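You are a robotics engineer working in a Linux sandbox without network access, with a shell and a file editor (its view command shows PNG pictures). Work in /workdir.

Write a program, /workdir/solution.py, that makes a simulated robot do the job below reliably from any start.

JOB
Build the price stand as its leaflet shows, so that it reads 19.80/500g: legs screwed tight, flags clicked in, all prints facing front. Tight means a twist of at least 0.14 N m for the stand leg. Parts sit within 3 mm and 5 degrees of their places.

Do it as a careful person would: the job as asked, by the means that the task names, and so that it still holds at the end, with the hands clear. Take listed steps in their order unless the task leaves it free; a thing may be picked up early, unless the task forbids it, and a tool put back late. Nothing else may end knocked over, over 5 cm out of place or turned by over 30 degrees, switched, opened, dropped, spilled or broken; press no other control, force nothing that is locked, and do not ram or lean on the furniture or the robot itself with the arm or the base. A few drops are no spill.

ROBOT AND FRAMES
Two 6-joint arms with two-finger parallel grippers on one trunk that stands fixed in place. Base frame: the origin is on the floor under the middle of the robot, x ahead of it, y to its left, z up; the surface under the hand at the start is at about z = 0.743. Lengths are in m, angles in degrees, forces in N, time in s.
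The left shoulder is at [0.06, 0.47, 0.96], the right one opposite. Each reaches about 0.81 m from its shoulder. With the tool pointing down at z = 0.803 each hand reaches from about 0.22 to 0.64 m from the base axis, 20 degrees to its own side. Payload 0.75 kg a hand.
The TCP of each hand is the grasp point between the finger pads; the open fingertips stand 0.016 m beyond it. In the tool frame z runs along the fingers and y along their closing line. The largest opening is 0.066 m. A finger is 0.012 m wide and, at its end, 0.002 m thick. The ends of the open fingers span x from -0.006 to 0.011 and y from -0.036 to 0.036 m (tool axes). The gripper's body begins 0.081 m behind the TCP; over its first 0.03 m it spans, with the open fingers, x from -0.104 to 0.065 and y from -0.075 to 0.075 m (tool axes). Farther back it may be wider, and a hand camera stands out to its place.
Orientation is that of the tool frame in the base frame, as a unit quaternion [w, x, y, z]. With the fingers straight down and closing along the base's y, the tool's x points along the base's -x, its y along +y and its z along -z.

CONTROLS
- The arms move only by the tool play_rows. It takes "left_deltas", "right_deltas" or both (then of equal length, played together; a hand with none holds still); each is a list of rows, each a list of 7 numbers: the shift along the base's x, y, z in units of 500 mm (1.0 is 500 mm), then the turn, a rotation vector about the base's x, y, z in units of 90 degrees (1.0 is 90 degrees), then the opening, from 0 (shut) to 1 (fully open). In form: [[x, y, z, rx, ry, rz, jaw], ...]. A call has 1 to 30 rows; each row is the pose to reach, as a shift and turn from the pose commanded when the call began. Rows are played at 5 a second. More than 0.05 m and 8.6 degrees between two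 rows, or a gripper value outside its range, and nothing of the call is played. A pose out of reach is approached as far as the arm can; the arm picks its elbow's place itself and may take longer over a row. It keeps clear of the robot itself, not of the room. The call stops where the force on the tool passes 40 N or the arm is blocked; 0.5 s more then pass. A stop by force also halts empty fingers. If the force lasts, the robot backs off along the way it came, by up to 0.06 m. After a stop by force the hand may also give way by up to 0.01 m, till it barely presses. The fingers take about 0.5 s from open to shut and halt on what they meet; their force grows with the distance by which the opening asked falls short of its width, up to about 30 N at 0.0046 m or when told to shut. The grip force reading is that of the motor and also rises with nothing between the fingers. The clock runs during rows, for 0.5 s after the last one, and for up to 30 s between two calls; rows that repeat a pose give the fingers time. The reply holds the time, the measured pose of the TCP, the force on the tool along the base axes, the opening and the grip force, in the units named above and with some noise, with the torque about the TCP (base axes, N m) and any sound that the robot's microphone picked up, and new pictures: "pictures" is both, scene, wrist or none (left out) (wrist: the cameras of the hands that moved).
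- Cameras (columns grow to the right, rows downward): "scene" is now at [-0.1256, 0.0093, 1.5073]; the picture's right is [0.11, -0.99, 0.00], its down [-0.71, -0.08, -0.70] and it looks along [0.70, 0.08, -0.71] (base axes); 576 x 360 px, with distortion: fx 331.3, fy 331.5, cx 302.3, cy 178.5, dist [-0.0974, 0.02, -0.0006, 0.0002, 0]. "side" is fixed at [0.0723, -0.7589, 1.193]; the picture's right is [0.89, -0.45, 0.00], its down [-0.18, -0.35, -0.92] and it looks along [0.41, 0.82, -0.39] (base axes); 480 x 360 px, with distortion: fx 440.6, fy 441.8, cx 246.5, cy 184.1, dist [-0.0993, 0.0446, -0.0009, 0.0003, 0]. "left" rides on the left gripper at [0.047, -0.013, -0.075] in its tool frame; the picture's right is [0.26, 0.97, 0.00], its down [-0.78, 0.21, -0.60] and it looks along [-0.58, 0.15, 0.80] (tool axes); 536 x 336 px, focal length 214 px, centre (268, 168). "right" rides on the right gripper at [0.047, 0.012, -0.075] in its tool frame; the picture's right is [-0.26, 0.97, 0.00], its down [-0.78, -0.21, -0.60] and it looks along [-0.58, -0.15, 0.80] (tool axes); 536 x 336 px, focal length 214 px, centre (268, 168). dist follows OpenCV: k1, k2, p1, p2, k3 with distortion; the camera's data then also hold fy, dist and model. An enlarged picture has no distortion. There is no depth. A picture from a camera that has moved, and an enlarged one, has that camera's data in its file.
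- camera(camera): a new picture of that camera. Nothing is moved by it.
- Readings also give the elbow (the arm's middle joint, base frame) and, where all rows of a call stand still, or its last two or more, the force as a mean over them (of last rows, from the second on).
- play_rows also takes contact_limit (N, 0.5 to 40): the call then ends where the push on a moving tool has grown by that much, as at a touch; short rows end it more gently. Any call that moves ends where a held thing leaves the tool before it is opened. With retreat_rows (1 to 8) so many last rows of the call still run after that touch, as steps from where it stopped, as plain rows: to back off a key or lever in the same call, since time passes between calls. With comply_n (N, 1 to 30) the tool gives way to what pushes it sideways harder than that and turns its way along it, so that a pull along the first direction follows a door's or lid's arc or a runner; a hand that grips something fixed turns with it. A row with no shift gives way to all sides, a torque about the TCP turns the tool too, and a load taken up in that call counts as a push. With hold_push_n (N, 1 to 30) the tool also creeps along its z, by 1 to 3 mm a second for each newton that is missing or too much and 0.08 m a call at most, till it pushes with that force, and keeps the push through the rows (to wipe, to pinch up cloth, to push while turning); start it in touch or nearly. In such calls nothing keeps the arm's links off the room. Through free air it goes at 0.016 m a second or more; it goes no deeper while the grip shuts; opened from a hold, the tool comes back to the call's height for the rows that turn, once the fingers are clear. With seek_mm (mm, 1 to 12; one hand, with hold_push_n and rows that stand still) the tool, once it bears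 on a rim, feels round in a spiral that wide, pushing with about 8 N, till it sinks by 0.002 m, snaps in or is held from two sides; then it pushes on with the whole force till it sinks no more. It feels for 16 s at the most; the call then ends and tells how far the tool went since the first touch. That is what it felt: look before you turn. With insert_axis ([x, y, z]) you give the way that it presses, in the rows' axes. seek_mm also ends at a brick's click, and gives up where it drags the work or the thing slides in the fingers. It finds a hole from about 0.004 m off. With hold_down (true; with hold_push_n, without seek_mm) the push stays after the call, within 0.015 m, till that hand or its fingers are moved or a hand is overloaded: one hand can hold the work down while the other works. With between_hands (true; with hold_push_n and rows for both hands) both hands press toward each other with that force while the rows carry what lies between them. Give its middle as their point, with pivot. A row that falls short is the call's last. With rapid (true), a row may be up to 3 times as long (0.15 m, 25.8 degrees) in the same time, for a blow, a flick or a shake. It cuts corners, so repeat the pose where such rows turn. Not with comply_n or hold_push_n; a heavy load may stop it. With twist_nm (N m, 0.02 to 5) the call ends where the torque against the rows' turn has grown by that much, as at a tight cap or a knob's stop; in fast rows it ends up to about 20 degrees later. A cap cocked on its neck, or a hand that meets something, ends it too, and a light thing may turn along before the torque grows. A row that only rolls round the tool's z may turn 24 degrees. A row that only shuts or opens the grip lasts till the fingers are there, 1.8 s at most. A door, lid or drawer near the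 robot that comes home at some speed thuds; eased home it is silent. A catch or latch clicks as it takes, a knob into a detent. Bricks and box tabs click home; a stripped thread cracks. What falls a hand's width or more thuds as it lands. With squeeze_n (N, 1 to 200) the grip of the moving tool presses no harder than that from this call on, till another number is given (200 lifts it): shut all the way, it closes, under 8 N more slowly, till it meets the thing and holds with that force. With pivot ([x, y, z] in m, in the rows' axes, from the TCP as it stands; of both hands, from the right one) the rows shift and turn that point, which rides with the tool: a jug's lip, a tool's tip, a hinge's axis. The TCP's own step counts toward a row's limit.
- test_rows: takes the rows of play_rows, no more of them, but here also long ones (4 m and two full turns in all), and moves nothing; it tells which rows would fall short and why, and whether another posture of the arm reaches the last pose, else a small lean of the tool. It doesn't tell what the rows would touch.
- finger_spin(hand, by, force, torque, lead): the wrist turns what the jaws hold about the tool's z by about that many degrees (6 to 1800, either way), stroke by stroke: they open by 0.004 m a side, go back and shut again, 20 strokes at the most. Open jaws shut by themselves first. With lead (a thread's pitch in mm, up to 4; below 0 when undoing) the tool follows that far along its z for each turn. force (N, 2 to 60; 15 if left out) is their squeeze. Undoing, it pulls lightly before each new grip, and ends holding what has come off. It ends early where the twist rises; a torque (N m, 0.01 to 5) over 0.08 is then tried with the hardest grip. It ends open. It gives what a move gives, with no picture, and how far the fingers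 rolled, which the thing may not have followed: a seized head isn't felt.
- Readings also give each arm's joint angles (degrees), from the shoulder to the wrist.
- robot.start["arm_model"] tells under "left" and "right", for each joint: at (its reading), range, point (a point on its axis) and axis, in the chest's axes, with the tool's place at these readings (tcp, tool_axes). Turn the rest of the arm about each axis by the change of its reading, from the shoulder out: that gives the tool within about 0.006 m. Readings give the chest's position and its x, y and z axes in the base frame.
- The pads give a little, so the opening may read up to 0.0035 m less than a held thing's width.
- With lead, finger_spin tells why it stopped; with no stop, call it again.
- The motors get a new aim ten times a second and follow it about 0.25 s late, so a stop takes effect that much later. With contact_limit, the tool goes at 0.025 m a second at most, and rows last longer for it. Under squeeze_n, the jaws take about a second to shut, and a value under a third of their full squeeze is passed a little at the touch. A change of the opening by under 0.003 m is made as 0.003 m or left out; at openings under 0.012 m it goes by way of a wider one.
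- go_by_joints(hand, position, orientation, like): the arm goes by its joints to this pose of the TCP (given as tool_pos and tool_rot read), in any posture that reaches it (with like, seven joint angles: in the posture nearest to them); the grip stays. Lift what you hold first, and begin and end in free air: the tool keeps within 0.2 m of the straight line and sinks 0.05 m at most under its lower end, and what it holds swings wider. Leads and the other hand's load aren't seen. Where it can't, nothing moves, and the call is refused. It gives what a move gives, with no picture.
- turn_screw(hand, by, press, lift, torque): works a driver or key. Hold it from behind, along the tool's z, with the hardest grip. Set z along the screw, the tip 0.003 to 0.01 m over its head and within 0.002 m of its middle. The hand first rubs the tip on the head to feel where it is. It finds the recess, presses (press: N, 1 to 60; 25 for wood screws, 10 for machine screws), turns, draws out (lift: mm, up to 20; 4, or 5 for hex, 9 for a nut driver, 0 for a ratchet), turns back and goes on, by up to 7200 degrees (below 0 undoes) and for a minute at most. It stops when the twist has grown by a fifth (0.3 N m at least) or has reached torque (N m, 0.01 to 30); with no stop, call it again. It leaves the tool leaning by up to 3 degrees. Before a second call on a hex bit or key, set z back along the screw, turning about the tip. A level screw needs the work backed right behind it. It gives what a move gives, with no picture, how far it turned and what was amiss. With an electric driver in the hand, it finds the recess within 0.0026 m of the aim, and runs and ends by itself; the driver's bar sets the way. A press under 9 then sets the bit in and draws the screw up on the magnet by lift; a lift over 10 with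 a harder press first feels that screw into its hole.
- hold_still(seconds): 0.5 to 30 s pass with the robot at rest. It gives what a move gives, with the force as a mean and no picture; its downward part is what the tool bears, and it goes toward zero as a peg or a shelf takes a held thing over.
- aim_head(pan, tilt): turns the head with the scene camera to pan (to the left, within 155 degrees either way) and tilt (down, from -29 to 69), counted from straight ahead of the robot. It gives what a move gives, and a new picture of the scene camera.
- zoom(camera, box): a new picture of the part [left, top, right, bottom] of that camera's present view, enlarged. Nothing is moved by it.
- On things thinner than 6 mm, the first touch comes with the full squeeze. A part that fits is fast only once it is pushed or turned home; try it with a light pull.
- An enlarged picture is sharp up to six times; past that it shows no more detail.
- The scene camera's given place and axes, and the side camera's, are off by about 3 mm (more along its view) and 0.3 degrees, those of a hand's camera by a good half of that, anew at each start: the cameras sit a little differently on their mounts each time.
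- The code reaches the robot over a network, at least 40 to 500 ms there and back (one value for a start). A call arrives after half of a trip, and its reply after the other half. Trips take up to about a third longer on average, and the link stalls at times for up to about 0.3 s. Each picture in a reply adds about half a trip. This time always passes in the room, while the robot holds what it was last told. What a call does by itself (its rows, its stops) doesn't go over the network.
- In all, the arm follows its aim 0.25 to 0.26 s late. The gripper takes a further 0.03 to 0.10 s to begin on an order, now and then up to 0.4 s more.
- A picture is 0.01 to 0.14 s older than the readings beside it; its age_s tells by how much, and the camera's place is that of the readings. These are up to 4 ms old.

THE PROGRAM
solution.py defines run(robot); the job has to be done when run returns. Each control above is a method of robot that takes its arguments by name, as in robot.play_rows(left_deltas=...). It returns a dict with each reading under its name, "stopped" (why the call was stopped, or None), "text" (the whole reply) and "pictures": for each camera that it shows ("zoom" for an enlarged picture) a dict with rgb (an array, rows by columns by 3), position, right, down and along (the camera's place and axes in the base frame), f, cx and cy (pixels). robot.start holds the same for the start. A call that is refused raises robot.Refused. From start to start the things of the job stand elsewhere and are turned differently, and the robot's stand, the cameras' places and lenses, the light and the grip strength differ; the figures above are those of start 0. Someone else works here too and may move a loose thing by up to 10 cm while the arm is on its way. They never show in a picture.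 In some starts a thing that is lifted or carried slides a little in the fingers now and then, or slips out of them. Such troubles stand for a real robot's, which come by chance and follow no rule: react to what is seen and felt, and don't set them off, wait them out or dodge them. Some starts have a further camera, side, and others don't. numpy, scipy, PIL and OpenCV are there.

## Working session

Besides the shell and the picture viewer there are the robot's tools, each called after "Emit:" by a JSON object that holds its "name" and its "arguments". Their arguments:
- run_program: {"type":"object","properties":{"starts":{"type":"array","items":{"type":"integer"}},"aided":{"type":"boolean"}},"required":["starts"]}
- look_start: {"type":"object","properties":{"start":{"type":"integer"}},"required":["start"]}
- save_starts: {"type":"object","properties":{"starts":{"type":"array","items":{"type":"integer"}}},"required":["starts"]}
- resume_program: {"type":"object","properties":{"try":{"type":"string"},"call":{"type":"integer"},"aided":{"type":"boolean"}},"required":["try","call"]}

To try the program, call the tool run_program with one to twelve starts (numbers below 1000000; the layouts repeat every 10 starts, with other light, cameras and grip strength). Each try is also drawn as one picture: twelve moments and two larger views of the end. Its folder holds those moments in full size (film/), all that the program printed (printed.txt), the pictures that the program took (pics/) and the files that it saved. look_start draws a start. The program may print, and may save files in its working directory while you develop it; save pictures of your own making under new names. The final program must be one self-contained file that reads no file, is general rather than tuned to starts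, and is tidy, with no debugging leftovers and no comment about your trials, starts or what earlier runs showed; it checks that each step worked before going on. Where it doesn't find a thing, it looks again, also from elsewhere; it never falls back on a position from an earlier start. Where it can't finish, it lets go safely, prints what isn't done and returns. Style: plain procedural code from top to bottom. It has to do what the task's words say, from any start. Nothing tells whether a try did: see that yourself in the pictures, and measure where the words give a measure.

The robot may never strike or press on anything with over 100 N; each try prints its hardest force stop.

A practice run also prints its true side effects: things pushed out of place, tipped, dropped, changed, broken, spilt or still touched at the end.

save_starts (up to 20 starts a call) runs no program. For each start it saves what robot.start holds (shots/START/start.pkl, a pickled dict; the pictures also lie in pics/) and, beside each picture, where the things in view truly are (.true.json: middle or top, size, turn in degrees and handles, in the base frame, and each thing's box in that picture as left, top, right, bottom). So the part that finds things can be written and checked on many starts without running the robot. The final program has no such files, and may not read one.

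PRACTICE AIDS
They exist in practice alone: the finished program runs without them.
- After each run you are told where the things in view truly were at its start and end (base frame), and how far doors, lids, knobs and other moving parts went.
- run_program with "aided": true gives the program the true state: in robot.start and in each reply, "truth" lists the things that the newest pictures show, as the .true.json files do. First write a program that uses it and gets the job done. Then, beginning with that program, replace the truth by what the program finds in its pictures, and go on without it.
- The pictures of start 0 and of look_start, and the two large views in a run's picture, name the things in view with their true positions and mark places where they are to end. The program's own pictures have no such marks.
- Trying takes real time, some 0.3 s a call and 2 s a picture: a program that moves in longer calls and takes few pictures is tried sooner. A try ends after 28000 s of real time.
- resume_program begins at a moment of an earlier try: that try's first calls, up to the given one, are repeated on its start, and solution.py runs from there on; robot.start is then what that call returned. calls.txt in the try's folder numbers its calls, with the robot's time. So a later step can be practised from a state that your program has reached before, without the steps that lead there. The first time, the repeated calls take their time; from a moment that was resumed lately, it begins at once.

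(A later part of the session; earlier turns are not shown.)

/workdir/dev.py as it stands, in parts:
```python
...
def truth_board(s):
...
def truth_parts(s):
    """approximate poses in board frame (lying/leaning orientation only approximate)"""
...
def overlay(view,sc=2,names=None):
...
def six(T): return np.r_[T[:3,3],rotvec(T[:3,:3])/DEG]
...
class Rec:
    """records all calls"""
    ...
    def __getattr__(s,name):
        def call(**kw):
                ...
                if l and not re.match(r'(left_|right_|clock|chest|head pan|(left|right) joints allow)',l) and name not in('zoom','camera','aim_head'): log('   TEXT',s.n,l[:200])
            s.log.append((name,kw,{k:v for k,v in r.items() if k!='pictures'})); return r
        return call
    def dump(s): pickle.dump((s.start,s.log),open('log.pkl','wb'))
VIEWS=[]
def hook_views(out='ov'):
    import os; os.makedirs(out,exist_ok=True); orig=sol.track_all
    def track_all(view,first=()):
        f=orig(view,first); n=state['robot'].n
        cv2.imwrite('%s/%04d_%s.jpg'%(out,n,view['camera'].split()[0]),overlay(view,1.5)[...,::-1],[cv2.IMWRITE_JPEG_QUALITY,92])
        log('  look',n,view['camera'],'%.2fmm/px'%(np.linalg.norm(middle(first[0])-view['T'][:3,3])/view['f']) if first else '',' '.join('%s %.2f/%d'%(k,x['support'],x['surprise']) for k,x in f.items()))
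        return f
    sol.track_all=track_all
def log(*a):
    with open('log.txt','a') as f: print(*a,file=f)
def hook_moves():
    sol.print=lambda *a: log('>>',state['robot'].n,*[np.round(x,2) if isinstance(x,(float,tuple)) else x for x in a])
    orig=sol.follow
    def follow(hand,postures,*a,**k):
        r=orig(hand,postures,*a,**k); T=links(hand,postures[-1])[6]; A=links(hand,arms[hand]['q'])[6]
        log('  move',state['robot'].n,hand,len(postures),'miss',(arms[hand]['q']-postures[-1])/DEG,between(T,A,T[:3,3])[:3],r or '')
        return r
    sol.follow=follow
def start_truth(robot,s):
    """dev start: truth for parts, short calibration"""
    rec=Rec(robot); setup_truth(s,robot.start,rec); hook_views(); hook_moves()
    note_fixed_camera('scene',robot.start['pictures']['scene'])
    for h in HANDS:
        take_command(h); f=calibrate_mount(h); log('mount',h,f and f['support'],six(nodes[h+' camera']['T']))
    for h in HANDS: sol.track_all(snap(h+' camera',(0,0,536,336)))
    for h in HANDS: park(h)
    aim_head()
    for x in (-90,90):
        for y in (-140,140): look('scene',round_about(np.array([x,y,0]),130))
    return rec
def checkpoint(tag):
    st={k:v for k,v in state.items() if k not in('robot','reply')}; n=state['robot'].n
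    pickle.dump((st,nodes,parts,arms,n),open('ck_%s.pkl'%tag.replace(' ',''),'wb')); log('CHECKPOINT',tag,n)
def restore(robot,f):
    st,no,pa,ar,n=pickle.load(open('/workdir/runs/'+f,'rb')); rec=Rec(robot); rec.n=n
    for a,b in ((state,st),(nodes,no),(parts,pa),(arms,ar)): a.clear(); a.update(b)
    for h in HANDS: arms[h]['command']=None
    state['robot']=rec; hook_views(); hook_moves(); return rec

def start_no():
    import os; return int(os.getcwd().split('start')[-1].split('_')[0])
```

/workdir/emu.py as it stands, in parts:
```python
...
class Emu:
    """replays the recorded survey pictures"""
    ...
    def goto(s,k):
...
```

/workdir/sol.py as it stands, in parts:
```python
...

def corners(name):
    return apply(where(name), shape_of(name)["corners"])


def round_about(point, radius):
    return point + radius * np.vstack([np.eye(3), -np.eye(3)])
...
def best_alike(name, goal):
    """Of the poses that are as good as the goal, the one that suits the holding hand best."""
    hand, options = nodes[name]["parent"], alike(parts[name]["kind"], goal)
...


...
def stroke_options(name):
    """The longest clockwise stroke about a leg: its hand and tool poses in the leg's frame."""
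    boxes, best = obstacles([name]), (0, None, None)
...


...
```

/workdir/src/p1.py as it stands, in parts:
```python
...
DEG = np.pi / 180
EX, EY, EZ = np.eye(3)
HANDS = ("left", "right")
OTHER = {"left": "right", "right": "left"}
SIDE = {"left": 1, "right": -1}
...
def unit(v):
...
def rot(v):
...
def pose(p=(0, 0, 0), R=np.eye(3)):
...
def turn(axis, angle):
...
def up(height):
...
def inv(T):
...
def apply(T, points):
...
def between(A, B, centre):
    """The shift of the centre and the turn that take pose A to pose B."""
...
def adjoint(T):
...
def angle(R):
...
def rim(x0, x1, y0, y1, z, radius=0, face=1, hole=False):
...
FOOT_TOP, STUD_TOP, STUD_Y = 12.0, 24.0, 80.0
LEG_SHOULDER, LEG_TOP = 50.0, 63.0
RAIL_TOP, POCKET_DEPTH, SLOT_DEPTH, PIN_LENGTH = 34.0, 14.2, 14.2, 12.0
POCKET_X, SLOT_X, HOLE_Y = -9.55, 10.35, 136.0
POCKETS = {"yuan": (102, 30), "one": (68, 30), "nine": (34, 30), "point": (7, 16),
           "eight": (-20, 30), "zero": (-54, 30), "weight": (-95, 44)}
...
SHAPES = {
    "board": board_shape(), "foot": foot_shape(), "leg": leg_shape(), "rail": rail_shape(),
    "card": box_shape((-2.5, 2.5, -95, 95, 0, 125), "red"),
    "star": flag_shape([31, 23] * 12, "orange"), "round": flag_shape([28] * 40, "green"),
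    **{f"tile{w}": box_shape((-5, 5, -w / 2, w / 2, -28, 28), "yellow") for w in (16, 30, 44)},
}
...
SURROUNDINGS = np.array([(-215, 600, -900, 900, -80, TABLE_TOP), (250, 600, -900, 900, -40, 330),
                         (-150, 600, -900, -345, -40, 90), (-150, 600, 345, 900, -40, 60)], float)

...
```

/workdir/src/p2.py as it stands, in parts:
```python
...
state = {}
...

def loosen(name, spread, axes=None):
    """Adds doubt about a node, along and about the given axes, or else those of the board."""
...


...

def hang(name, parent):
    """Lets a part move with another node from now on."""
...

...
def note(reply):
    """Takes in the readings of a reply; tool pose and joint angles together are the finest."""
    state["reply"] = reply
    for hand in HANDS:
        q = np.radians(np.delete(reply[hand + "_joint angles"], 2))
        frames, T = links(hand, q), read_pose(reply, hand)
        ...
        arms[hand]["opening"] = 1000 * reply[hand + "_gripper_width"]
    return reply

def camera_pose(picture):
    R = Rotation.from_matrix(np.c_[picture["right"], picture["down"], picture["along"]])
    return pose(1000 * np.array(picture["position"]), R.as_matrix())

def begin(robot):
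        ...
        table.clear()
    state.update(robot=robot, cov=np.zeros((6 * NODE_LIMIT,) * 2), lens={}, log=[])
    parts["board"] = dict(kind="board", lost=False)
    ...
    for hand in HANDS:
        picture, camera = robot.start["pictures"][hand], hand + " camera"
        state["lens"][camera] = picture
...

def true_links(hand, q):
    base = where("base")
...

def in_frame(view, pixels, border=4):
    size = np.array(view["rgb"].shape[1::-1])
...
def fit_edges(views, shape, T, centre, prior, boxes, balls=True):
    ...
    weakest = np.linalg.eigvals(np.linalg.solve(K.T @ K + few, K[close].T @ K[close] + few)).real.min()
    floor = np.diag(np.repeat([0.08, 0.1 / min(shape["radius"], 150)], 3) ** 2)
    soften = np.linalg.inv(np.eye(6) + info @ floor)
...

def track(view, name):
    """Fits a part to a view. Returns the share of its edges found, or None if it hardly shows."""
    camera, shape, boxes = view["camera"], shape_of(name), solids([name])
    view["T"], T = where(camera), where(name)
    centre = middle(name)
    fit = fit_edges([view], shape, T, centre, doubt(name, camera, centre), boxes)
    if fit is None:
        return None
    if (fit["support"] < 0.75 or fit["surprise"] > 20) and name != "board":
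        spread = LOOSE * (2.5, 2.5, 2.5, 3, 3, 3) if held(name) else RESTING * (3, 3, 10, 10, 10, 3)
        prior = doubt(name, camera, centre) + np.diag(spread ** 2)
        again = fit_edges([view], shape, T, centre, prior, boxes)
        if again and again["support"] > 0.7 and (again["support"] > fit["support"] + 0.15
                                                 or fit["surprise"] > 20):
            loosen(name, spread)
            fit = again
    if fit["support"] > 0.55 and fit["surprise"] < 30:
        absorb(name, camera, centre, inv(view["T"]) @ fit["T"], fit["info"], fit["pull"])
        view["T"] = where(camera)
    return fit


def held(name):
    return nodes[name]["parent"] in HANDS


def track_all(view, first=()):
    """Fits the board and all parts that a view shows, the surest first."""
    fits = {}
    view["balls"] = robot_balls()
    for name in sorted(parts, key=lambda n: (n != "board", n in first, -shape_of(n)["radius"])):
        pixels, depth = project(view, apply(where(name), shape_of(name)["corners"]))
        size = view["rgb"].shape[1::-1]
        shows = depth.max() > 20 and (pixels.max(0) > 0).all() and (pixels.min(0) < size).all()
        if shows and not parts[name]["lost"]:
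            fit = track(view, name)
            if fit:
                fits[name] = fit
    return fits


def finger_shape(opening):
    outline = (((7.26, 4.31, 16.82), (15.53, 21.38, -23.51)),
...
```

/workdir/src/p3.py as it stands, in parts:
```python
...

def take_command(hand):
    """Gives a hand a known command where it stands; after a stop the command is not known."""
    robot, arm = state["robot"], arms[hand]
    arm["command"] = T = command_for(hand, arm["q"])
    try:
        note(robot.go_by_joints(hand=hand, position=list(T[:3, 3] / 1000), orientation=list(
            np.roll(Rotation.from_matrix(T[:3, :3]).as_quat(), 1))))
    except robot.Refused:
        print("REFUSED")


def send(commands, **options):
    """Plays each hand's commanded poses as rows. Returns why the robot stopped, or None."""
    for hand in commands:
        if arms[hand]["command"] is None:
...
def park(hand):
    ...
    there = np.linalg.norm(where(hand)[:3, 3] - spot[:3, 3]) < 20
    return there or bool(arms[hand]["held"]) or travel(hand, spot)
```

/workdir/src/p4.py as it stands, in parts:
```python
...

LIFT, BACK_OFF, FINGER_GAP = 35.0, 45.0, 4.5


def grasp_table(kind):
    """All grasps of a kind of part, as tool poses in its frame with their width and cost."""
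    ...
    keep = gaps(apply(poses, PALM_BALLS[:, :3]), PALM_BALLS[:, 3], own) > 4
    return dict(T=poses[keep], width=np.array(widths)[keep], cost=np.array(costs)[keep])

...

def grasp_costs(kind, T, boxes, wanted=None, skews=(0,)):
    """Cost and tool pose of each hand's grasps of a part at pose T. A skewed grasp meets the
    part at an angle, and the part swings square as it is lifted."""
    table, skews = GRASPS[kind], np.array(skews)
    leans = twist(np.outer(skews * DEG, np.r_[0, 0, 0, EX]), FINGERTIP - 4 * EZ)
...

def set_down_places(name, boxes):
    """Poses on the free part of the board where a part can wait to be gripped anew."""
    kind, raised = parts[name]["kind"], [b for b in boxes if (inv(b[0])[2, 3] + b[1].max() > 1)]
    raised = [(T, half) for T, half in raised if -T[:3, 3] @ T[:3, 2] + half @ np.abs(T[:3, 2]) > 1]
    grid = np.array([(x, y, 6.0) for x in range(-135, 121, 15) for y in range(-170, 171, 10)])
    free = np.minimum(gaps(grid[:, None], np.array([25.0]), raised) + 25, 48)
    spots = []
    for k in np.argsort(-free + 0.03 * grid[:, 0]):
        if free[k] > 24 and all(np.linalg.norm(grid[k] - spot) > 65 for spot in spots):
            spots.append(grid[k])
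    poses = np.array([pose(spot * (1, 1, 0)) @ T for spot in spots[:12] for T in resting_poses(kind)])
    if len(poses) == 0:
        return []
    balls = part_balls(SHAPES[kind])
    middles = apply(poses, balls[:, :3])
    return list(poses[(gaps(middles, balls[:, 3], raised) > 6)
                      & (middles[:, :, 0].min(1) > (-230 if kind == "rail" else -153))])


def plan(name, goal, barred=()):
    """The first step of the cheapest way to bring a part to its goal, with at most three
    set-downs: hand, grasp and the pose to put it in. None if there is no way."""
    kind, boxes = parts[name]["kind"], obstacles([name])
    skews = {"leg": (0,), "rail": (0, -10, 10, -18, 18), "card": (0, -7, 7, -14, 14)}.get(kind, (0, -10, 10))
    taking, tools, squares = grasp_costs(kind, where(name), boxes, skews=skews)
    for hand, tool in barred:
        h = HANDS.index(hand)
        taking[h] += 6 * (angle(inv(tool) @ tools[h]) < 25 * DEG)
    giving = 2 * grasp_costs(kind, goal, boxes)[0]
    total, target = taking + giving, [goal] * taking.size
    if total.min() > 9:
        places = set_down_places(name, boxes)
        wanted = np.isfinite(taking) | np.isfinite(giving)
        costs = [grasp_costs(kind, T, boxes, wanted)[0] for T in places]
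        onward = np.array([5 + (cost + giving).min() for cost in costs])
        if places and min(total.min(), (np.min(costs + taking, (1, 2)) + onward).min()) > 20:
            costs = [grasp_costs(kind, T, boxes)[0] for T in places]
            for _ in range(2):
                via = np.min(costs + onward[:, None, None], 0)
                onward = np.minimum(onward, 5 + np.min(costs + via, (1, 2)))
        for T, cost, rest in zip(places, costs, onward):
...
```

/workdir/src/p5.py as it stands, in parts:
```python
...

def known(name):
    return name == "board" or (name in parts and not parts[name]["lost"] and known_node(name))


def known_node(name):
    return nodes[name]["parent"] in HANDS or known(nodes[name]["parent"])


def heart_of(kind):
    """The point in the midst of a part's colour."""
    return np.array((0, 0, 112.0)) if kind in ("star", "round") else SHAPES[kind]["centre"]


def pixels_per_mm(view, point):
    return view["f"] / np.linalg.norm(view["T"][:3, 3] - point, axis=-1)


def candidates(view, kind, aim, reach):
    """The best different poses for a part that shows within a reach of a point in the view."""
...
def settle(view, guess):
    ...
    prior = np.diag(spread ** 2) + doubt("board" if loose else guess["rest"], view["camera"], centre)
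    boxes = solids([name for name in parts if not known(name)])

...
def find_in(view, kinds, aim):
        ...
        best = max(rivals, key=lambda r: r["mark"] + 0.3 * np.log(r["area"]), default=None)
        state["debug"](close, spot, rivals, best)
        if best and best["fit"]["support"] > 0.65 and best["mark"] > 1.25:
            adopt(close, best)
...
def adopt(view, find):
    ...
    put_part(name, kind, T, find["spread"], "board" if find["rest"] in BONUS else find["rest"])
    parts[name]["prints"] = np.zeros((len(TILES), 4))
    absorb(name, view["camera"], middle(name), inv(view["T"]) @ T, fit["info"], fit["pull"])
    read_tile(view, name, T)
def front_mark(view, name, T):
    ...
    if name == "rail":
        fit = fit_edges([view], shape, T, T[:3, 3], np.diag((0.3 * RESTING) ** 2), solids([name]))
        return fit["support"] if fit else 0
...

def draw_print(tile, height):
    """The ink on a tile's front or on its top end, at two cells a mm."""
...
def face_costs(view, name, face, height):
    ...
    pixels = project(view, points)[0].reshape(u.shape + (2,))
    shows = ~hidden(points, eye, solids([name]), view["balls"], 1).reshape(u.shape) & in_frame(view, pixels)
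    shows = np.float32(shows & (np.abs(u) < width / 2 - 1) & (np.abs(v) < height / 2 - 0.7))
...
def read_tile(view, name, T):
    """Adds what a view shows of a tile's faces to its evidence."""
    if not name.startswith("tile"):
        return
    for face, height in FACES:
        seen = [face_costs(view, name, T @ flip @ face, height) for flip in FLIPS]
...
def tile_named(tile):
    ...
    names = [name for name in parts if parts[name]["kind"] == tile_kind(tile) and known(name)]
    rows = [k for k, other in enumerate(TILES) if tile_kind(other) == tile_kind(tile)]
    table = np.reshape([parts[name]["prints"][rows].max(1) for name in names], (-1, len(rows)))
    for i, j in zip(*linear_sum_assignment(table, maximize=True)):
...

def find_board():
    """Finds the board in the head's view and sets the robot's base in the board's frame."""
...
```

View /workdir/tmp/a.png

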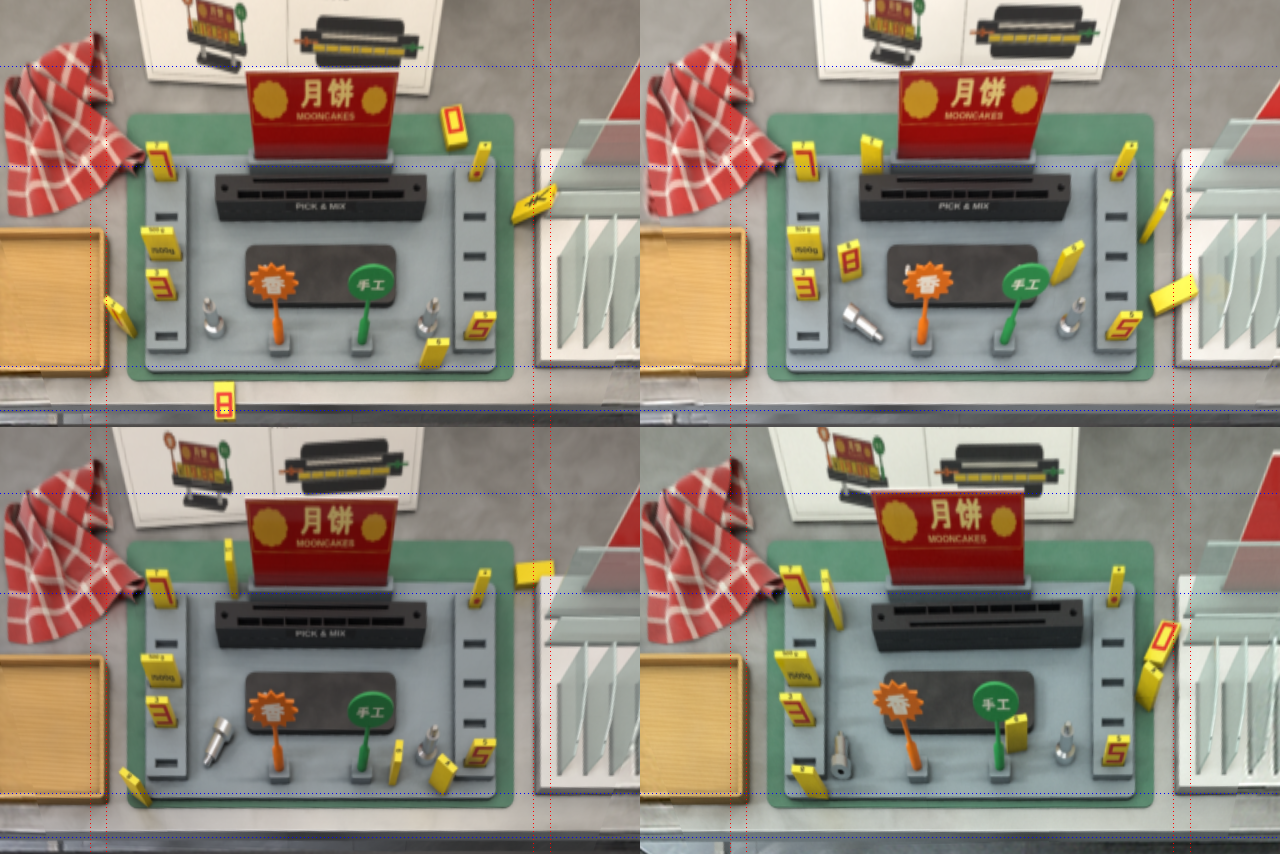

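```bash
cd /workdir && python3 - <<'E'
def edit(p):
    global s,path
    path='/workdir/src/'+p; s=open(path).read()
def done(): open(path,'w').write(s)
def rep(a,b,new):
    global s
    i=s.index(a); j=s.index(b,i) if b else len(s); s=s[:i]+new+s[j:]
def sub(a,b):
    global s
    assert a in s,a
    s=s.replace(a,b)

edit('p1.py')
sub('''(-150, 600, -900, -345, -40, 90), (-150, 600, 345, 900, -40, 60)], float)''','''(-150, 600, -900, -345, -40, 90), (-150, 600, 345, 900, -40, 60),
                         (-150, 150, -900, -322, -40, 7), (-165, 55, 320, 900, -40, 9)], float)''')
done()

edit('p2.py')
sub('''def hang(name, parent):''','''def known(name):
    """Tells whether a part has been found, and neither it nor what it sits on is lost."""
    if name == "board" or name in HANDS:
        return True
    return name in parts and not parts[name]["lost"] and known(nodes[name]["parent"])


def held(name):
    return nodes[name]["parent"] in HANDS


def hang(name, parent):''')
sub('''def held(name):
    return nodes[name]["parent"] in HANDS


def track_all''','def track_all')
sub('''def true_links(hand, q):''','''def screens(name=None):
    """The solids that may hide a part from a camera."""
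    return solids([other for other in parts if other == name or not known(other)])


def true_links(hand, q):''')
sub('''    floor = np.diag(np.repeat([0.08, 0.1 / min(shape["radius"], 150)], 3) ** 2)''','''    fine = max(0.08, 0.2 / pixels_per_mm(views[0], centre))
    floor = np.diag(np.repeat([fine, 1.25 * fine / min(shape["radius"], 150)], 3) ** 2)''')
sub('''def in_frame(''','''def pixels_per_mm(view, point):
    return view["f"] / np.linalg.norm(view["T"][:3, 3] - point, axis=-1)


def in_frame(''')
rep('def track(view, name)','def finger_shape','''def track(view, name):
    """Fits a part to a view, more freely if it seems to have shifted. None if it hardly shows."""
    camera, shape, boxes = view["camera"], shape_of(name), screens(name)
    view["T"], T, centre = where(camera), where(name), middle(name)
    prior = doubt(name, camera, centre)
    fit = fit_edges([view], shape, T, centre, prior, boxes)
    if fit is None:
        return None
    if held(name):
        grip = where(nodes[name]["parent"]) @ pose(FINGERTIP - 4 * EZ)
        shifts = [(LOOSE * (2, 1, 2, 2, 3, 2), grip), (LOOSE * (5, 1, 5, 3, 12, 3), grip)]
    else:
        shifts = [(LOOSE * (3, 3, 0.3, 0.3, 0.3, 3), pose(centre))] * (name != "board")
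        shifts += [(LOOSE * (2, 2, 2, 5, 5, 5), pose(centre))] * (shape["radius"] < 120)
    for spread, axes in shifts:
        if fit["support"] < 0.75 or fit["surprise"] > 20:
            M = adjoint(pose(-centre) @ axes) * spread
            again = fit_edges([view], shape, T, centre, prior + M @ M.T, boxes)
            if again and again["support"] > 0.72 and again["surprise"] < 20 and (
                    again["support"] > fit["support"] + 0.15 or fit["surprise"] > 20):
                loosen(name, spread, axes)
                fit = again
                break
    if fit["support"] > 0.55 and fit["surprise"] < 30:
        if fit["support"] > 0.7:
            read_tile(view, name, fit["T"])
        absorb(name, camera, centre, inv(view["T"]) @ fit["T"], fit["info"], fit["pull"])
        view["T"] = where(camera)
    return fit


def track_all(view, last=None):
    """Fits the board and all parts that a view shows, from the largest to the one of interest."""
    fits = {}
    for name in sorted(filter(known, parts), key=lambda n: (n == last, -shape_of(n)["radius"])):
        pixels, depth = project(view, corners(name))
        size = view["rgb"].shape[1::-1]
        if depth.max() > 20 and (pixels.max(0) > 0).all() and (pixels.min(0) < size).all():
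            fits[name] = track(view, name)
    return {name: fit["support"] for name, fit in fits.items() if fit}


''')
sub('''def loosen(name, spread''','''def corners(name):
    return apply(where(name), shape_of(name)["corners"])


def loosen(name, spread''')
sub('lens={}, log=[])','lens={}, snaps=0)')
sub('''    state["reply"] = reply
''','''    state["reply"] = reply
    state["snaps"] += reply.get("text", "").count("snap")
''')
done()

edit('p3.py')
rep('def take_command','def send','''def take_command(hand):
    """Gives a hand a known command where it stands; after a stop the command is not known."""
    robot, arm = state["robot"], arms[hand]
    arm["command"] = T = command_for(hand, arm["q"])
    orientation = np.roll(Rotation.from_matrix(T[:3, :3]).as_quat(), 1)
    try:
        note(robot.go_by_joints(hand=hand, position=(T[:3, 3] / 1000).tolist(),
                                orientation=orientation.tolist(),
                                like=list(state["reply"][hand + "_joint angles"])))
    except robot.Refused:
        pass


''')
sub('''    return there or bool(arms[hand]["held"]) or travel(hand, spot)''','''    return there or travel(hand, spot)


def make_room(hand):
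    if not arms[OTHER[hand]]["held"]:
        park(OTHER[hand])''')
done()

edit('p4.py')
sub('''    return dict(T=poses[keep], width=np.array(widths)[keep], cost=np.array(costs)[keep])''','''    return dict(kind=kind, T=poses[keep], width=np.array(widths)[keep], cost=np.array(costs)[keep])''')
sub('''def grasp_costs(kind, T, boxes, wanted=None, skews=(0,)):''','''def grasp_costs(table, T, boxes, wanted=None, skews=(0,)):''')
sub('''    table, skews = GRASPS[kind], np.array(skews)''','''    kind, skews = table["kind"], np.array(skews)''')
sub('''LIFT, BACK_OFF, FINGER_GAP = 35.0, 45.0, 4.5
''','''LIFT, BACK_OFF, FINGER_GAP = 35.0, 45.0, 4.5
SKEWS = {"leg": (0,), "rail": (0, -10, 10, -18, 18), "card": (0, -7, 7, -14, 14)}
HOLDER_DEPTH = {"card": 17.0, "star": PIN_LENGTH, "round": PIN_LENGTH}
''')
rep('def set_down_places',None,'''def set_down_places(name, boxes):
    """Poses in a holder or on the free part of the board, where a part can wait."""
    kind = parts[name]["kind"]
    if kind in HOLDER_DEPTH:
        others = solids(["board", name])
        return [T for parent, T in seats(kind) if parent == "board" and (
            T[0, 0] > 0.99 or kind != "card") and overlap(kind, T, others) < 0]
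    raised = [(T, half) for T, half in boxes if inv(T)[2, 3] + half @ np.abs(T[:3, 2]) > 1]
    grid = np.array([(x, y, 6.0) for x in range(-135, 121, 15) for y in range(-170, 171, 10)])
    free = np.minimum(gaps(grid[:, None], np.array([25.0]), raised) + 25, 48)
    spots = []
    for k in np.argsort(-free + 0.03 * grid[:, 0]):
        if free[k] > 24 and all(np.linalg.norm(grid[k] - spot) > 65 for spot in spots):
            spots.append(grid[k])
    poses = np.array([pose(spot * (1, 1, 0)) @ T for spot in spots[:12] for T in resting_poses(kind)])
    if len(poses) == 0:
        return []
    balls = part_balls(SHAPES[kind])
    middles = apply(poses, balls[:, :3])
    return list(poses[(gaps(middles, balls[:, 3], raised) > 6)
                      & (middles[:, :, 0].min(1) > (-230 if kind == "rail" else -153))])


def first_grasps(name, boxes):
    """The grasps that a part can be taken by now, or the one that it is held by."""
    table = GRASPS[parts[name]["kind"]]
    if held(name):
        hand, grip = nodes[name]["parent"], inv(nodes[name]["T"])
        table = dict(table, T=np.vstack([[grip], table["T"]]), cost=np.r_[3, table["cost"]],
                     width=np.r_[parts[name]["width"], table["width"]])
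        costs = np.full((2, len(table["T"])), np.inf)
        costs[HANDS.index(hand), 0] = 0
        return table, costs, *np.tile(where(hand), (2,) + costs.shape + (1, 1))
    free = np.outer([not arms[hand]["held"] for hand in HANDS], np.ones(len(table["T"])))
    return table, *grasp_costs(table, where(name), boxes, free, SKEWS.get(table["kind"], (0, -10, 10)))


def plan(name, goal, without=(), keep_free=None):
    """The first step of the cheapest way to bring a part to its goal, with at most three
    set-downs; None if there is no way. With boxes to keep free, the step is a set-down."""
    boxes = obstacles([name, *without])
    table, taking, tools, squares = first_grasps(name, boxes)
    for hand, tool in parts[name]["failed grasps"]:
        h = HANDS.index(hand)
        taking[h] += 4 * (angle(inv(tool) @ tools[h]) < 25 * DEG) * (not held(name))
    if not np.isfinite(taking.min()):
        return None

    def penalty(T):
        return 6 * sum(np.abs(apply(T, EX * 20) - apply(old, EX * 20)).max() < 12
                       for old in parts[name]["failed places"]) * held(name)

    boxes += keep_free or []
    giving = 2 * grasp_costs(table, goal, boxes)[0]
    total = taking + giving + (np.inf if keep_free else penalty(goal))
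    target = [goal] * taking.size
    if total.min() > 9 + 6 * held(name):
        places = set_down_places(name, boxes)
        wanted = np.isfinite(taking) | np.isfinite(giving)
        costs = [grasp_costs(table, T, boxes, wanted)[0] for T in places]
        onward = np.array([5 + (cost + giving).min() for cost in costs])
        if places and min(total.min(), (np.min(costs + taking, (1, 2)) + onward).min()) > 20:
            costs = [grasp_costs(table, T, boxes)[0] for T in places]
            for _ in range(2):
                via = np.min(costs + onward[:, None, None], 0)
                onward = np.minimum(onward, 5 + np.min(costs + via, (1, 2)))
        for T, cost, rest in zip(places, costs, onward):
            own = taking + cost + penalty(T) + (min(rest, 40) if keep_free or held(name) else rest)
            target = [T if better else old for better, old in zip((own < total).ravel(), target)]
            total = np.minimum(own, total)
    if not np.isfinite(total.min()):
        return None
    h, k = np.unravel_index(total.argmin(), total.shape)
    return dict(hand=HANDS[h], tool=tools[h, k], square=squares[h, k], width=table["width"][k],
                cost=total.min(), target=target[total.argmin()], final=target[total.argmin()] is goal)
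''')
done()

edit('p5.py')
rep('def known(name)','def heart_of','')
rep('def pixels_per_mm','def candidates','')
sub('boxes = solids([name for name in parts if not known(name)])','boxes = screens()')
sub('np.diag((0.3 * RESTING) ** 2), solids([name]))','np.diag((0.3 * RESTING) ** 2), screens(name))')
sub('hidden(points, eye, solids([name]), view','hidden(points, eye, screens(name), view')
sub('''    parts[name]["prints"] = np.zeros((len(TILES), 4))
''','''    parts[name].update({"prints": np.zeros((len(TILES), 4)), "failed grasps": [], "failed places": []})
''')
sub('''    if not name.startswith("tile"):
        return
''','''    if not name.startswith("tile") or (np.diff(np.sort(parts[name]["prints"][ROWS[parts[name]["kind"]]], None))[-1] > 40):
        return
''')
sub('''def draw_print(''','''ROWS = {kind: [k for k, tile in enumerate(TILES) if tile_kind(tile) == kind] for kind in map(tile_kind, TILES)}


def draw_print(''')
sub('''    rows = [k for k, other in enumerate(TILES) if tile_kind(other) == tile_kind(tile)]
''','''    rows = ROWS[tile_kind(tile)]
''')
sub('''        state["debug"](close, spot, rivals, best)
''','')
rep('def find_board',None,'')
done()
E
cat > src/p6.py <<'E'
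# ---------------------------------------------------------------------------- looking round

SEARCH_ORDER = (["card"], ["star"], ["round"], ["rail"], ["foot"], ["tile44", "tile30", "tile16"], ["leg"])
VANTAGES = (((0, 170, 0), ((-0.1, 0.1, 1), (-0.4, 0.3, 1))),
            ((0, -170, 0), ((-0.1, -0.1, 1), (-0.4, -0.3, 1))),
            ((190, 0, 0), ((0.1, 0.3, 1), (0, 0.6, 1), (0, 0, 1), (-0.2, 0.9, 1))),
            ((190, 0, 0), ((0.1, -0.3, 1), (0, -0.6, 1), (-0.2, -0.9, 1))),
            ((0, 0, 0), ((0.3, 0.5, 1), (0.3, -0.5, 1), (0, 0.7, 1), (0, -0.7, 1))),
            ((-120, 0, 0), ((0.3, 0, 1), (0, 0, 1))),
            ((100, 290, 0), ((0, 0, 1), (-0.3, 0, 1))), ((100, -290, 0), ((0, 0, 1), (-0.3, 0, 1))))


def round_about(point, radius):
    return point + radius * np.vstack([np.eye(3), -np.eye(3)])


def look(camera, points, most=6.0, last=None):
    return track_all(snap(camera, box_round(camera, points, most)), last)


def inspect(name, hand):
    """Looks at a part with the head and a hand. False if they show that it is not there."""
    points = round_about(middle(name), shape_of(name)["radius"] + 12)
    looks = [look(camera, points, 4, name) for camera in ("scene", hand + " camera")]
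    return max((supports[name] for supports in looks if name in supports), default=1) > 0.55


def aim_head(point):
    """Turns the head to a point that is given in the robot's base frame."""
    way = point - 1000 * np.array(state["lens"]["scene"]["position"])
    reply = note(state["robot"].aim_head(pan=float(np.arctan2(way[1], way[0]) / DEG),
                                         tilt=float(np.arctan2(-way[2], np.hypot(*way[:2])) / DEG)))
    note_fixed_camera("scene", reply["pictures"]["scene"])


def find_board(near):
    """Looks for the board round a point of the base frame and ties the robot's base to it."""
    add_node("base", "board", np.eye(4))
    aim_head(near)
    view = snap("scene", (0, 0) + state["lens"]["scene"]["rgb"].shape[1::-1])
    edges = SHAPES["board"]["edges"]
    edges = edges[(edges[:, 8] > 0.9) & (edges[:, 2] < 13)][::30]

    def score(d, cov):
        T = pose(d[:, :3], rot(d[:, 3:]))
        on, along = (project(view, apply(T, edges[:, :3] + k * edges[:, 3:6]))[0] for k in (0, 1))
        return edge_agreement(view, on, unit(along - on), 2.0 if cov is None else 1.0).mean(1)

    grid = np.meshgrid(np.arange(-135, 180, 9), np.arange(-270, 270, 9), 0, 0, 0, np.arange(-15, 16, 2.5))
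    grid = np.reshape(grid, (6, -1)).T * LOOSE + np.r_[near, 0, 0, 0]
    scores = np.concatenate([score(d, None) for d in np.array_split(grid, 20)])
    cov = np.diag((LOOSE * (6, 6, 6, 0, 0, 1.2)) ** 2)
    tries = np.array([search(score, grid[k], cov, 4, 100) for k in np.argsort(-scores)[:12]])
    d = tries[score(tries, cov).argmax()]
    add_node("base", "board", inv(pose(d[:3], rot(d[3:]))))
    loosen("base", LOOSE * (8, 8, 4, 0.05, 0.05, 1), np.eye(4))
    view["balls"] = robot_balls()
    fit = track(view, "board")
    return bool(fit) and fit["support"] > 0.65


def look_from(point, directions, distance=290):
    """Takes a free hand's camera to where it sees a point clear of its fingers."""
    options, boxes = [], obstacles()
    for hand in (hand for hand in HANDS if not arms[hand]["held"]):
        for k, direction in enumerate(unit(np.array(directions, float))):
            across = unit(np.cross(direction, (0.3, 1, 0.1)))
            eye = pose(point + distance * direction, np.c_[across, np.cross(across, direction), -direction])
            eyes = eye @ turn(EZ, np.arange(0, 360, 15) * DEG) @ turn(EX, -14 * DEG)
            tools = eyes @ inv(nodes[hand + " camera"]["T"])
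            q = joints_at(hand, tools)
            fine = joint_room(q) > 3 * DEG
            if fine.any():
                room = clearance(hand, q[fine], tool_balls(hand, 10), boxes, False)
                cost = k + np.abs(q[fine] - arms[hand]["q"]).sum(1) / 8 - SIDE[hand] * point[1] / 200
                options += [(c, hand, T) for c, T, r in zip(cost, tools[fine], room) if r > 25]
    for _, hand, T in sorted(options, key=lambda option: option[0])[:4]:
        make_room(hand)
        arms[hand]["jaw"] = 0.0
        if travel(hand, T):
            return hand + " camera"
    return None


def all_in_place():
    """Looks over the loose parts with the head, and marks those as lost that have gone."""
    view = snap("scene", box_round("scene", WORK_AREA))
    for name in [name for name in nodes if name in parts and nodes[name]["parent"] == "board" and known(name)]:
        fit = fit_edges([view], shape_of(name), where(name), middle(name), np.diag((0.3 * RESTING) ** 2), screens(name))
        if fit and fit["support"] < 0.7 and look("scene", corners(name), 5, name).get(name, 1) < 0.5:
            lose(name)
    return not state["search"]


def lose(name):
    """Notes that a part is not where it was thought to be, and has to be looked for."""
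    if held(name):
        arms[nodes[name]["parent"]]["held"] = None
        drop_part(name)
    else:
        parts[name]["lost"] = True
    state["search"] = True


def survey(least=0):
    """Looks for all missing parts: with the head, and then with the hands from other places."""
    for hand in HANDS:
        park(hand)
    all_in_place()
    views = [("scene", WORK_AREA.mean(0), WORK_AREA)] * any(map(missing, COUNTS))
    for k in range(len(VANTAGES) + 1):
        for camera, point, region in views:
            view = snap(camera, box_round(camera, region))
            track_all(view)
            for kinds in SEARCH_ORDER:
                find_in(view, kinds, point)
        if k == len(VANTAGES) or (k >= least and not any(map(missing, COUNTS))):
            break
        point = np.array(VANTAGES[k][0], float)
        camera = look_from(point, VANTAGES[k][1])
        views = [(camera, point, round_about(point, 170))] * bool(camera)
    state["search"] = False


# ---------------------------------------------------------------------------- taking and putting

def holds(name):
    """Tells whether a part is still between the fingers, and gives it up for lost if not."""
    opening = arms[nodes[name]["parent"]]["opening"]
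    if opening < max(parts[name]["width"] - 6, 1.5):
        lose(name)
    return name in parts


def grip(name, step):
    """Brings a hand's fingers round a part and shuts them on it."""
    hand, arm, start = step["hand"], arms[step["hand"]], where(name)
    grasp, square = inv(start) @ step["tool"], inv(start) @ step["square"]
    parts[name]["failed grasps"].append((hand, step["tool"]))
    make_room(hand)
    arm["jaw"] = min(step["width"] + 2 * FINGER_GAP, FULL_OPENING)
    if not travel(hand, step["tool"] @ up(-BACK_OFF)) or not all_in_place():
        return False
    for back in (16, 0, None):
        if not inspect(name, hand):
            lose(name)
        way = joints_at(hand, where(name) @ grasp @ up(-np.array([0.0, 8, 16, 30])))
        if (not known(name) or joint_room(way).min() < -3 * DEG or not step["still right"]()
                or clearance(hand, way, tool_balls(hand, arm["jaw"]), obstacles([name]), False).min() < -1.5):
            break
        if back is None:
            set_jaw(hand, 0)
            if -4.5 < arm["opening"] - step["width"] < 6 and arm["opening"] > 1.5:
                put_part(name, parts[name]["kind"], where(hand) @ inv(square), LOOSE * (1.5, 0.6, 1.5, 2, 4, 2),
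                         hand, where(hand) @ pose(FINGERTIP))
                parts[name].update({"width": step["width"], "failed grasps": []})
                arm["held"] = name
                return True
            set_jaw(hand, step["width"] + 2 * FINGER_GAP + 4)
            lose(name)
        elif not slide(hand, where(name) @ grasp @ up(-back)):
            break
    slide(hand, step["tool"] @ up(-BACK_OFF), 8)
    return False


def take(name, step):
    if not grip(name, step):
        return False
    slide(step["hand"], up(LIFT) @ where(step["hand"]))
    if holds(name):
        inspect(name, step["hand"])
    return name in parts


def best_alike(name, goal):
    """Of the poses that are as good as the goal, the one that suits the holding hand best."""
    hand, options = nodes[name]["parent"], alike(parts[name]["kind"], goal)
    widths = np.full(len(options), parts[name]["width"])
    costs = stance_costs(hand, options @ inv(nodes[name]["T"]), widths, obstacles([name]))
    return options[costs.argmin()]


def put(name, parent, place, depth):
    """Lowers the held part into its place, which lies so deep under a rim, and lets it go."""
    hand, shape = nodes[name]["parent"], shape_of(name)
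    parts[name]["failed places"].append(where(parent) @ place)
    place = inv(where(parent)) @ best_alike(name, where(parent) @ place)
    end = shape["corners"][::2]

    def tool(height):
        return where(parent) @ up(height) @ place @ inv(nodes[name]["T"])

    def offset():
        return (apply(inv(where(parent)) @ where(name), end) - apply(place, end)).mean(0)

    def watch():
        if not holds(name):
            return False
        loosen(name, LOOSE * (0.2, 0, 0.2, 0, 0.4, 0), where(hand) @ pose(FINGERTIP))
        spot = apply(where(parent) @ up(depth) @ place, end)
        points = np.vstack([round_about(spot.mean(0), 35), spot, corners(name)])
        for camera in ("scene", hand + " camera"):
            look(camera, points, 5, name)
        return True

    make_room(hand)
    arrived = travel(hand, tool(depth + 20))
    if not holds(name) or not arrived or not all_in_place() or not watch():
        return False
    for attempt in range(6):
        for _ in range(3):
            if not slide(hand, tool(depth + 3)) or not watch():
                return False
            if np.hypot(*offset()[:2]) < (0.9 if depth else 3):
                break
        slide(hand, tool(max(depth - 7, -3)), 2.5, learn=False)
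        if depth == 0 or not holds(name) or offset()[2] < depth - 3.5:
            break
        turns = np.arange(18) * np.pi / 4
        radii = np.r_[np.linspace(0.5, 2 + attempt / 3, 16), 1, 0]
        ring = pose(np.c_[radii * np.cos(turns), radii * np.sin(turns), 0 * radii]) @ tool(depth - 5)
        postures = joints_at(hand, ring @ inv(nodes[hand]["T"]))
        if joint_room(postures).min() > -4 * DEG:
            follow(hand, postures, False)
        if parent != "board":
            loosen("foot", RESTING * 0.5)
        if not holds(name) or offset()[2] < depth - 3:
            break
    else:
        slide(hand, tool(depth + 20))
        return False
    if name in parts and depth > 4:
        slide(hand, tool(-4), 3, learn=False)
    if name not in parts or not watch():
        slide(hand, where(hand) @ up(-BACK_OFF), 8)
        return False
    if offset()[2] > max(depth - 4, 4):
        slide(hand, tool(depth + 20))
        return False
    parts[name]["failed places"] = []
    let_go(name, parent)
    return True


def let_go(name, parent):
    hand, arm = nodes[name]["parent"], arms[nodes[name]["parent"]]
    send({hand: [command_for(hand, arm["q"])]})
    hang(name, parent)
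    loosen(name, LOOSE * (0.7, 0.7, 1.5, 1.5, 1.5, 1.5))
    arm["held"] = None
    set_jaw(hand, parts[name]["width"] + 2 * FINGER_GAP)
    slide(hand, where(hand) @ up(-BACK_OFF), 8)
    if not inspect(name, hand):
        lose(name)


# ---------------------------------------------------------------------------- screwing

def stroke_options(name):
    """The longest clockwise stroke about a leg: its hand and tool poses in the leg's frame."""
    boxes, best = obstacles([name]), (0, None, None)
    yaws = turn(EZ, -np.arange(0, 720, 7.5) * DEG)
    axis = pose(apply(where("foot"), nodes[name]["T"][:3, 3] * (1, 1, 0) + (FOOT_TOP + 1) * EZ))
    for hand in HANDS:
        balls = tool_balls(hand, SCREW_OPENING)
        for tilt in (0, -7, 7, -14, 14, -22, 22, -30, 30):
            tools = yaws @ up(38) @ turn(EY, (180 + tilt) * DEG) @ pose(-FINGERTIP + 5 * EZ)
            q = joints_at(hand, axis @ tools)
            fine = joint_room(q) > 2 * DEG
            if fine.any():
                fine[fine] = clearance(hand, q[fine], balls, boxes, False) > 4
            first = 0
            for k in range(1, len(q)):
                if not (fine[k] and fine[k - 1] and np.abs(q[k] - q[k - 1]).max() < 15 * DEG):
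                    first = k
                worth = min(k - first, 32) / (1 + abs(tilt) / 12)
                if worth > best[0] and k - first > 5:
                    best = (worth, hand, tools[first:k + 1])
    return best[1:]


def stroke(hand, postures, push, **options):
    steps = np.diff(np.vstack([arms[hand]["q"], postures]), axis=0)
    commands = [command_for(hand, q, np.clip(d / (0.05 * DEG), -1, 1), -push * EZ)
                for q, d in zip(postures, steps)]
    return send({hand: commands + commands[-1:]}, **options)


def twist_on(hand):
    """The clockwise twist that a hand keeps up, in N m."""
    replies = [note(state["robot"].hold_still(seconds=0.5)) for _ in range(2)]
    moment = np.mean([reply[hand + "_moment"] for reply in replies], 0)
    return -moment @ links(hand, arms[hand]["q"])[6][:3, 2]


SCREW_OPENING, SCREW_PUSH, TIGHT_TWIST = 30.0, 3.0, 0.22


def screw(name, stud):
    """Turns a leg down its stud till it sits on the foot and bears well over the twist asked for."""
    hand, tools = stroke_options(name)
    if hand is None:
        return False
    arm = arms[hand]

    def axis():
        return pose(apply(where("foot"), (0, stud, FOOT_TOP + 1)))

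    make_room(hand)
    arm["jaw"] = SCREW_OPENING
    if not travel(hand, axis() @ tools[0] @ up(-BACK_OFF)) or not all_in_place():
        return False
    tight, turned = False, 0
    while not tight and turned < 2600:
        if not inspect(name, hand):
            lose(name)
        postures = joints_at(hand, axis() @ tools @ inv(nodes[hand]["T"]))
        if not known(name) or joint_room(postures).min() < -3 * DEG or not slide(hand, axis() @ tools[0]):
            break
        set_jaw(hand, 0)
        if not 13 < arm["opening"] < 21:
            set_jaw(hand, SCREW_OPENING)
            lose(name)
            break
        twist = 0
        if stroke(hand, postures[1:], SCREW_PUSH, twist_nm=0.12):
            for _ in range(4):
                further = axis() @ turn(EZ, -5 * DEG) @ inv(axis()) @ where(hand)
                q = joints_at(hand, further @ inv(nodes[hand]["T"]))
                if twist < TIGHT_TWIST + 0.05 and joint_room(q) > -4 * DEG:
                    stroke(hand, q[None], SCREW_PUSH)
                    twist = max(twist, twist_on(hand))
        k = np.abs(postures[:, 5] - arm["q"][5]).argmin()
        turned += 7.5 * max(k, 20)
        print(name, "stroke", k, len(postures), arm["opening"], nodes[name]["T"][2, 3], twist)
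        set_jaw(hand, SCREW_OPENING)
        loosen(name, LOOSE * (0.1, 0.1, 1.2, 0.3, 0.3, 0))
        loosen("foot", RESTING * 1.5)
        if twist > TIGHT_TWIST:
            inspect(name, hand)
            tight = nodes[name]["T"][2, 3] < FOOT_TOP + 1.8
        if not tight:
            follow(hand, postures[k::-1])
    slide(hand, where(hand) @ up(-BACK_OFF), 8)
    return tight


# ---------------------------------------------------------------------------- clicking the flags in

def click_flags():
    """Pushes both flags down at once, since a push on one end alone would tip the rail."""
    flags = dict(zip(HANDS, ("star", "round") if where("rail")[1, 1] > 0 else ("round", "star")))
    for hand, name in flags.items():
        T = where("rail") @ pose(nodes[name]["T"][:3, 3])
        costs, tools, squares = (each[HANDS.index(hand)] for each in grasp_costs(GRASPS[name], T, obstacles([name])))
        k = costs.argmin()
        step = {"hand": hand, "tool": tools[k], "square": squares[k], "width": 5.0, "still right": lambda: True}
        if not np.isfinite(costs[k]) or not grip(name, step):
            break
        slide(hand, where("rail") @ pose(PLACES[name][1][:3, 3] + 1.5 * EZ) @ inv(T) @ squares[k], 3, learn=False)
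    else:
        postures = {hand: arms[hand]["q"] for hand in HANDS}
        for force in range(6, 63, 4):
            if state["snaps"] < 2:
                send({hand: [command_for(hand, q, 0, -force * EZ)] * 2 for hand, q in postures.items()})
                print("push", force, state["snaps"], [(inv(where("rail")) @ where(n))[2, 3] for n in flags.values()])
        send({hand: [command_for(hand, arms[hand]["q"])] * 2 for hand in HANDS})
    for hand in HANDS:
        if arms[hand]["held"]:
            let_go(arms[hand]["held"], "rail")
    return state["snaps"] >= 2 or all(known(n) and nodes[n]["T"][2, 3] < RAIL_TOP + 0.9 for n in flags.values())
E
cat > src/p7.py <<'E'


# ---------------------------------------------------------------------------- the job
# Each item has the part it goes on, its pose there, and how deep it sinks below the rim.

PLACES = {
    "left leg": ("foot", pose((0, STUD_Y, FOOT_TOP + 5.5)), 6.5),
    "right leg": ("foot", pose((0, -STUD_Y, FOOT_TOP + 5.5)), 6.5),
    "rail": ("foot", up(FOOT_TOP + LEG_SHOULDER), LEG_TOP - LEG_SHOULDER),
    **{tile: ("rail", pose((POCKET_X, y, RAIL_TOP - POCKET_DEPTH + 28)), POCKET_DEPTH)
       for tile, (y, _) in POCKETS.items()},
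    "card": ("rail", pose((SLOT_X, 0, RAIL_TOP - SLOT_DEPTH)), SLOT_DEPTH),
    "star": ("rail", pose((0, HOLE_Y, RAIL_TOP + 2)), PIN_LENGTH - 2),
    "round": ("rail", pose((0, -HOLE_Y, RAIL_TOP + 2)), PIN_LENGTH - 2),
}


def goal_of(item):
    """Where an item is to end, also while the rail is not yet on its legs."""
    parent, place, _ = PLACES[item]
    on_legs = parent == "foot" or nodes["rail"]["parent"] == "foot"
    return (where(parent) if on_legs else goal_of("rail")) @ place


def part_for(item):
    """The name of the part that is to become an item of the stand; None if it is missing."""
    if not known("foot") or not known("rail"):
        return None
    if item in TILES:
        return tile_named(item)
    if not item.endswith("leg"):
        return item if known(item) else None
    legs = [name for name in parts if parts[name]["kind"] == "leg" and known(name)]
    stud = goal_of(item)[:3, 3]
    legs = [name for name in legs if nodes[name]["parent"] != "foot" or np.linalg.norm(middle(name) - stud) < 60]
    return min(legs, key=lambda name: (not held(name), np.linalg.norm(middle(name) - stud)), default=None)


def is_seated(item):
    name = part_for(item)
    if name is None or held(name):
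        return False
    error = inv(goal_of(item)) @ where(name)
    if item.endswith("leg"):
        return np.hypot(*error[:2, 3]) < 3 and error[2, 3] < 3.5 and error[2, 2] > np.cos(9 * DEG)
    loose = 2.5 if item in ("star", "round") else 1
    return np.linalg.norm(error[:3, 3]) < 2.7 * loose and angle(error) < 4.5 * loose * DEG


def carry_out(name, step, item=None):
    """Takes a part, or puts the held part where the plan says."""
    if not held(name):
        before = where(name)
        step["still right"] = lambda: item is None or (part_for(item) == name and angle(inv(before) @ where(name)) < 1)
        return take(name, step)
    if step["final"]:
        return put(name, *PLACES[item])
    return put(name, "board", step["target"], HOLDER_DEPTH.get(name, 0))


def set_aside(name, keep_free):
    """Sets a part down where it is out of the way and handy for later."""
    items = [item for item in PLACES if part_for(item) == name]
    goal = goal_of(items[0]) if items else where(name)
    for _ in range(6):
        step = known(name) and not state["search"] and plan(name, goal, keep_free=keep_free)
        if not step:
            return False
        was_held = held(name)
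        if carry_out(name, step) and was_held:
            return True
    return False


def room_round(T, kind, margin):
    corners = apply(T, SHAPES[kind]["corners"])
    return placed_boxes(np.eye(4), np.c_[corners.min(0) - margin, corners.max(0) + margin].reshape(1, 6))


def free_hands(but=None):
    """Sets down whatever the hands hold, except one part."""
    for hand in HANDS:
        name = arms[hand]["held"]
        if name and name != but and holds(name):
            set_aside(name, placed_boxes(np.eye(4), SURROUNDINGS))


def clear_way(name, item):
    """Moves the loose part that keeps the hands from an item or from its place."""
    goal = goal_of(item)
    needed = [part_for(other) for other in PLACES if not is_seated(other)]
    others = sorted({other for other in needed if other and other != name}, key=lambda other: min(
        np.linalg.norm(apply(where(other), OUTLINES[parts[other]["kind"]][:, :3]) - point, axis=1).min()
        for point in (middle(name), goal[:3, 3])))
    for without in [[other] for other in others[:4]] + [others[1::-1], others[2::-1]]:
        step = plan(name, goal, without)
        if step is None:
            continue
        other = without[-1]
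        if other not in HOLDER_DEPTH:
            kind = parts[name]["kind"]
            return set_aside(other, room_round(where(name), kind, 35) + room_round(goal, kind, 35))
        keep_free = room_round(where(other), other, 20)
        arms[step["hand"]]["held"] = name
        lift = plan(other, where(other))
        arms[step["hand"]]["held"] = None
        return bool(lift) and carry_out(other, lift) and park(lift["hand"]) and set_aside(name, keep_free)
    return False


def clear_rail_room():
    """Moves the tiles that the hands could no longer reach once the rail is on."""
    rail = placed_boxes(goal_of("rail"), np.array([(-22, 22, -153, 153, -FOOT_TOP - LEG_SHOULDER, RAIL_TOP),
                                                   (-16, -3, -120, 120, RAIL_TOP, 76)], float))
    for tile in POCKETS:
        name = part_for(tile)
        if name:
            now, later = (first_grasps(name, obstacles([name, "rail"]) + more)[1].min() for more in ([], rail))
            if later > now + 2.5:
                set_aside(name, rail)


def fit(item):
    """Brings an item to its place, step by step, looking again whenever something is amiss."""
    setbacks = 0
    for _ in range(30):
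        if state["search"] or part_for(item) is None:
            survey()
        name = part_for(item)
        if is_seated(item) or setbacks > 2:
            break
        free_hands(but=name)
        if state["search"]:
            continue
        step = name and holds_or_rests(name) and plan(name, goal_of(item))
        if step:
            print(item, name, "held" if held(name) else "take", step["hand"], step["final"], step["cost"])
            carry_out(name, step, item)
        elif not state["search"] and not (name and clear_way(name, item)):
            setbacks += 1
    return is_seated(item)


def holds_or_rests(name):
    return not held(name) or holds(name)


def get_ready(robot):
    """Learns how the cameras sit, finds the board and then all the parts."""
    begin(robot)
    ahead = np.array([450.0, 0, 750])
    add_node("base", "board", pose(-ahead))
    state["lens"]["scene"], state["search"] = robot.start["pictures"]["scene"], False
    for hand in HANDS:
        set_jaw(hand, FULL_OPENING)
        calibrate_mount(hand)
    for hand in HANDS:
        park(hand)
    if not any(find_board(ahead + shift) for shift in ((0, 0, 0), (0, 250, 0), (0, -250, 0), (150, 0, 0))):
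        return False
    for x in (-90, 90):
        for y in (-140, 140):
            look("scene", round_about(np.array([x, y, 0]), 130))
    survey(least=2)
    return True


def fit_leg(item):
    return any(fit(item) and screw(part_for(item), PLACES[item][1][1, 3]) for _ in range(4))


def build():
    """Does the leaflet's steps in their order. Returns those that are not done."""
    steps = [*PLACES, "click"]
    for k, item in enumerate(steps):
        if item == "rail":
            clear_rail_room()
        if item == "click":
            done = any(fit("star") and fit("round") and click_flags() for _ in range(3))
        else:
            done = fit_leg(item) if item.endswith("leg") else fit(item)
        state["progress"](item, done)
        if not done:
            return steps[k:]
    return []


def run(robot):
    left = build() if get_ready(robot) else ["finding the board"]
    free_hands()
    for hand in HANDS:
        park(hand)
    print("Not done:", ", ".join(left)) if left else print("The price stand is built.")
E
python3 - <<'E'
p='/workdir/dev.py'; s=open(p).read()
s=s[:s.index('def hook_views')]+'''def hook_views(out='ov'):
    import os; os.makedirs(out,exist_ok=True); orig=sol.track_all
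    def track_all(view,last=None):
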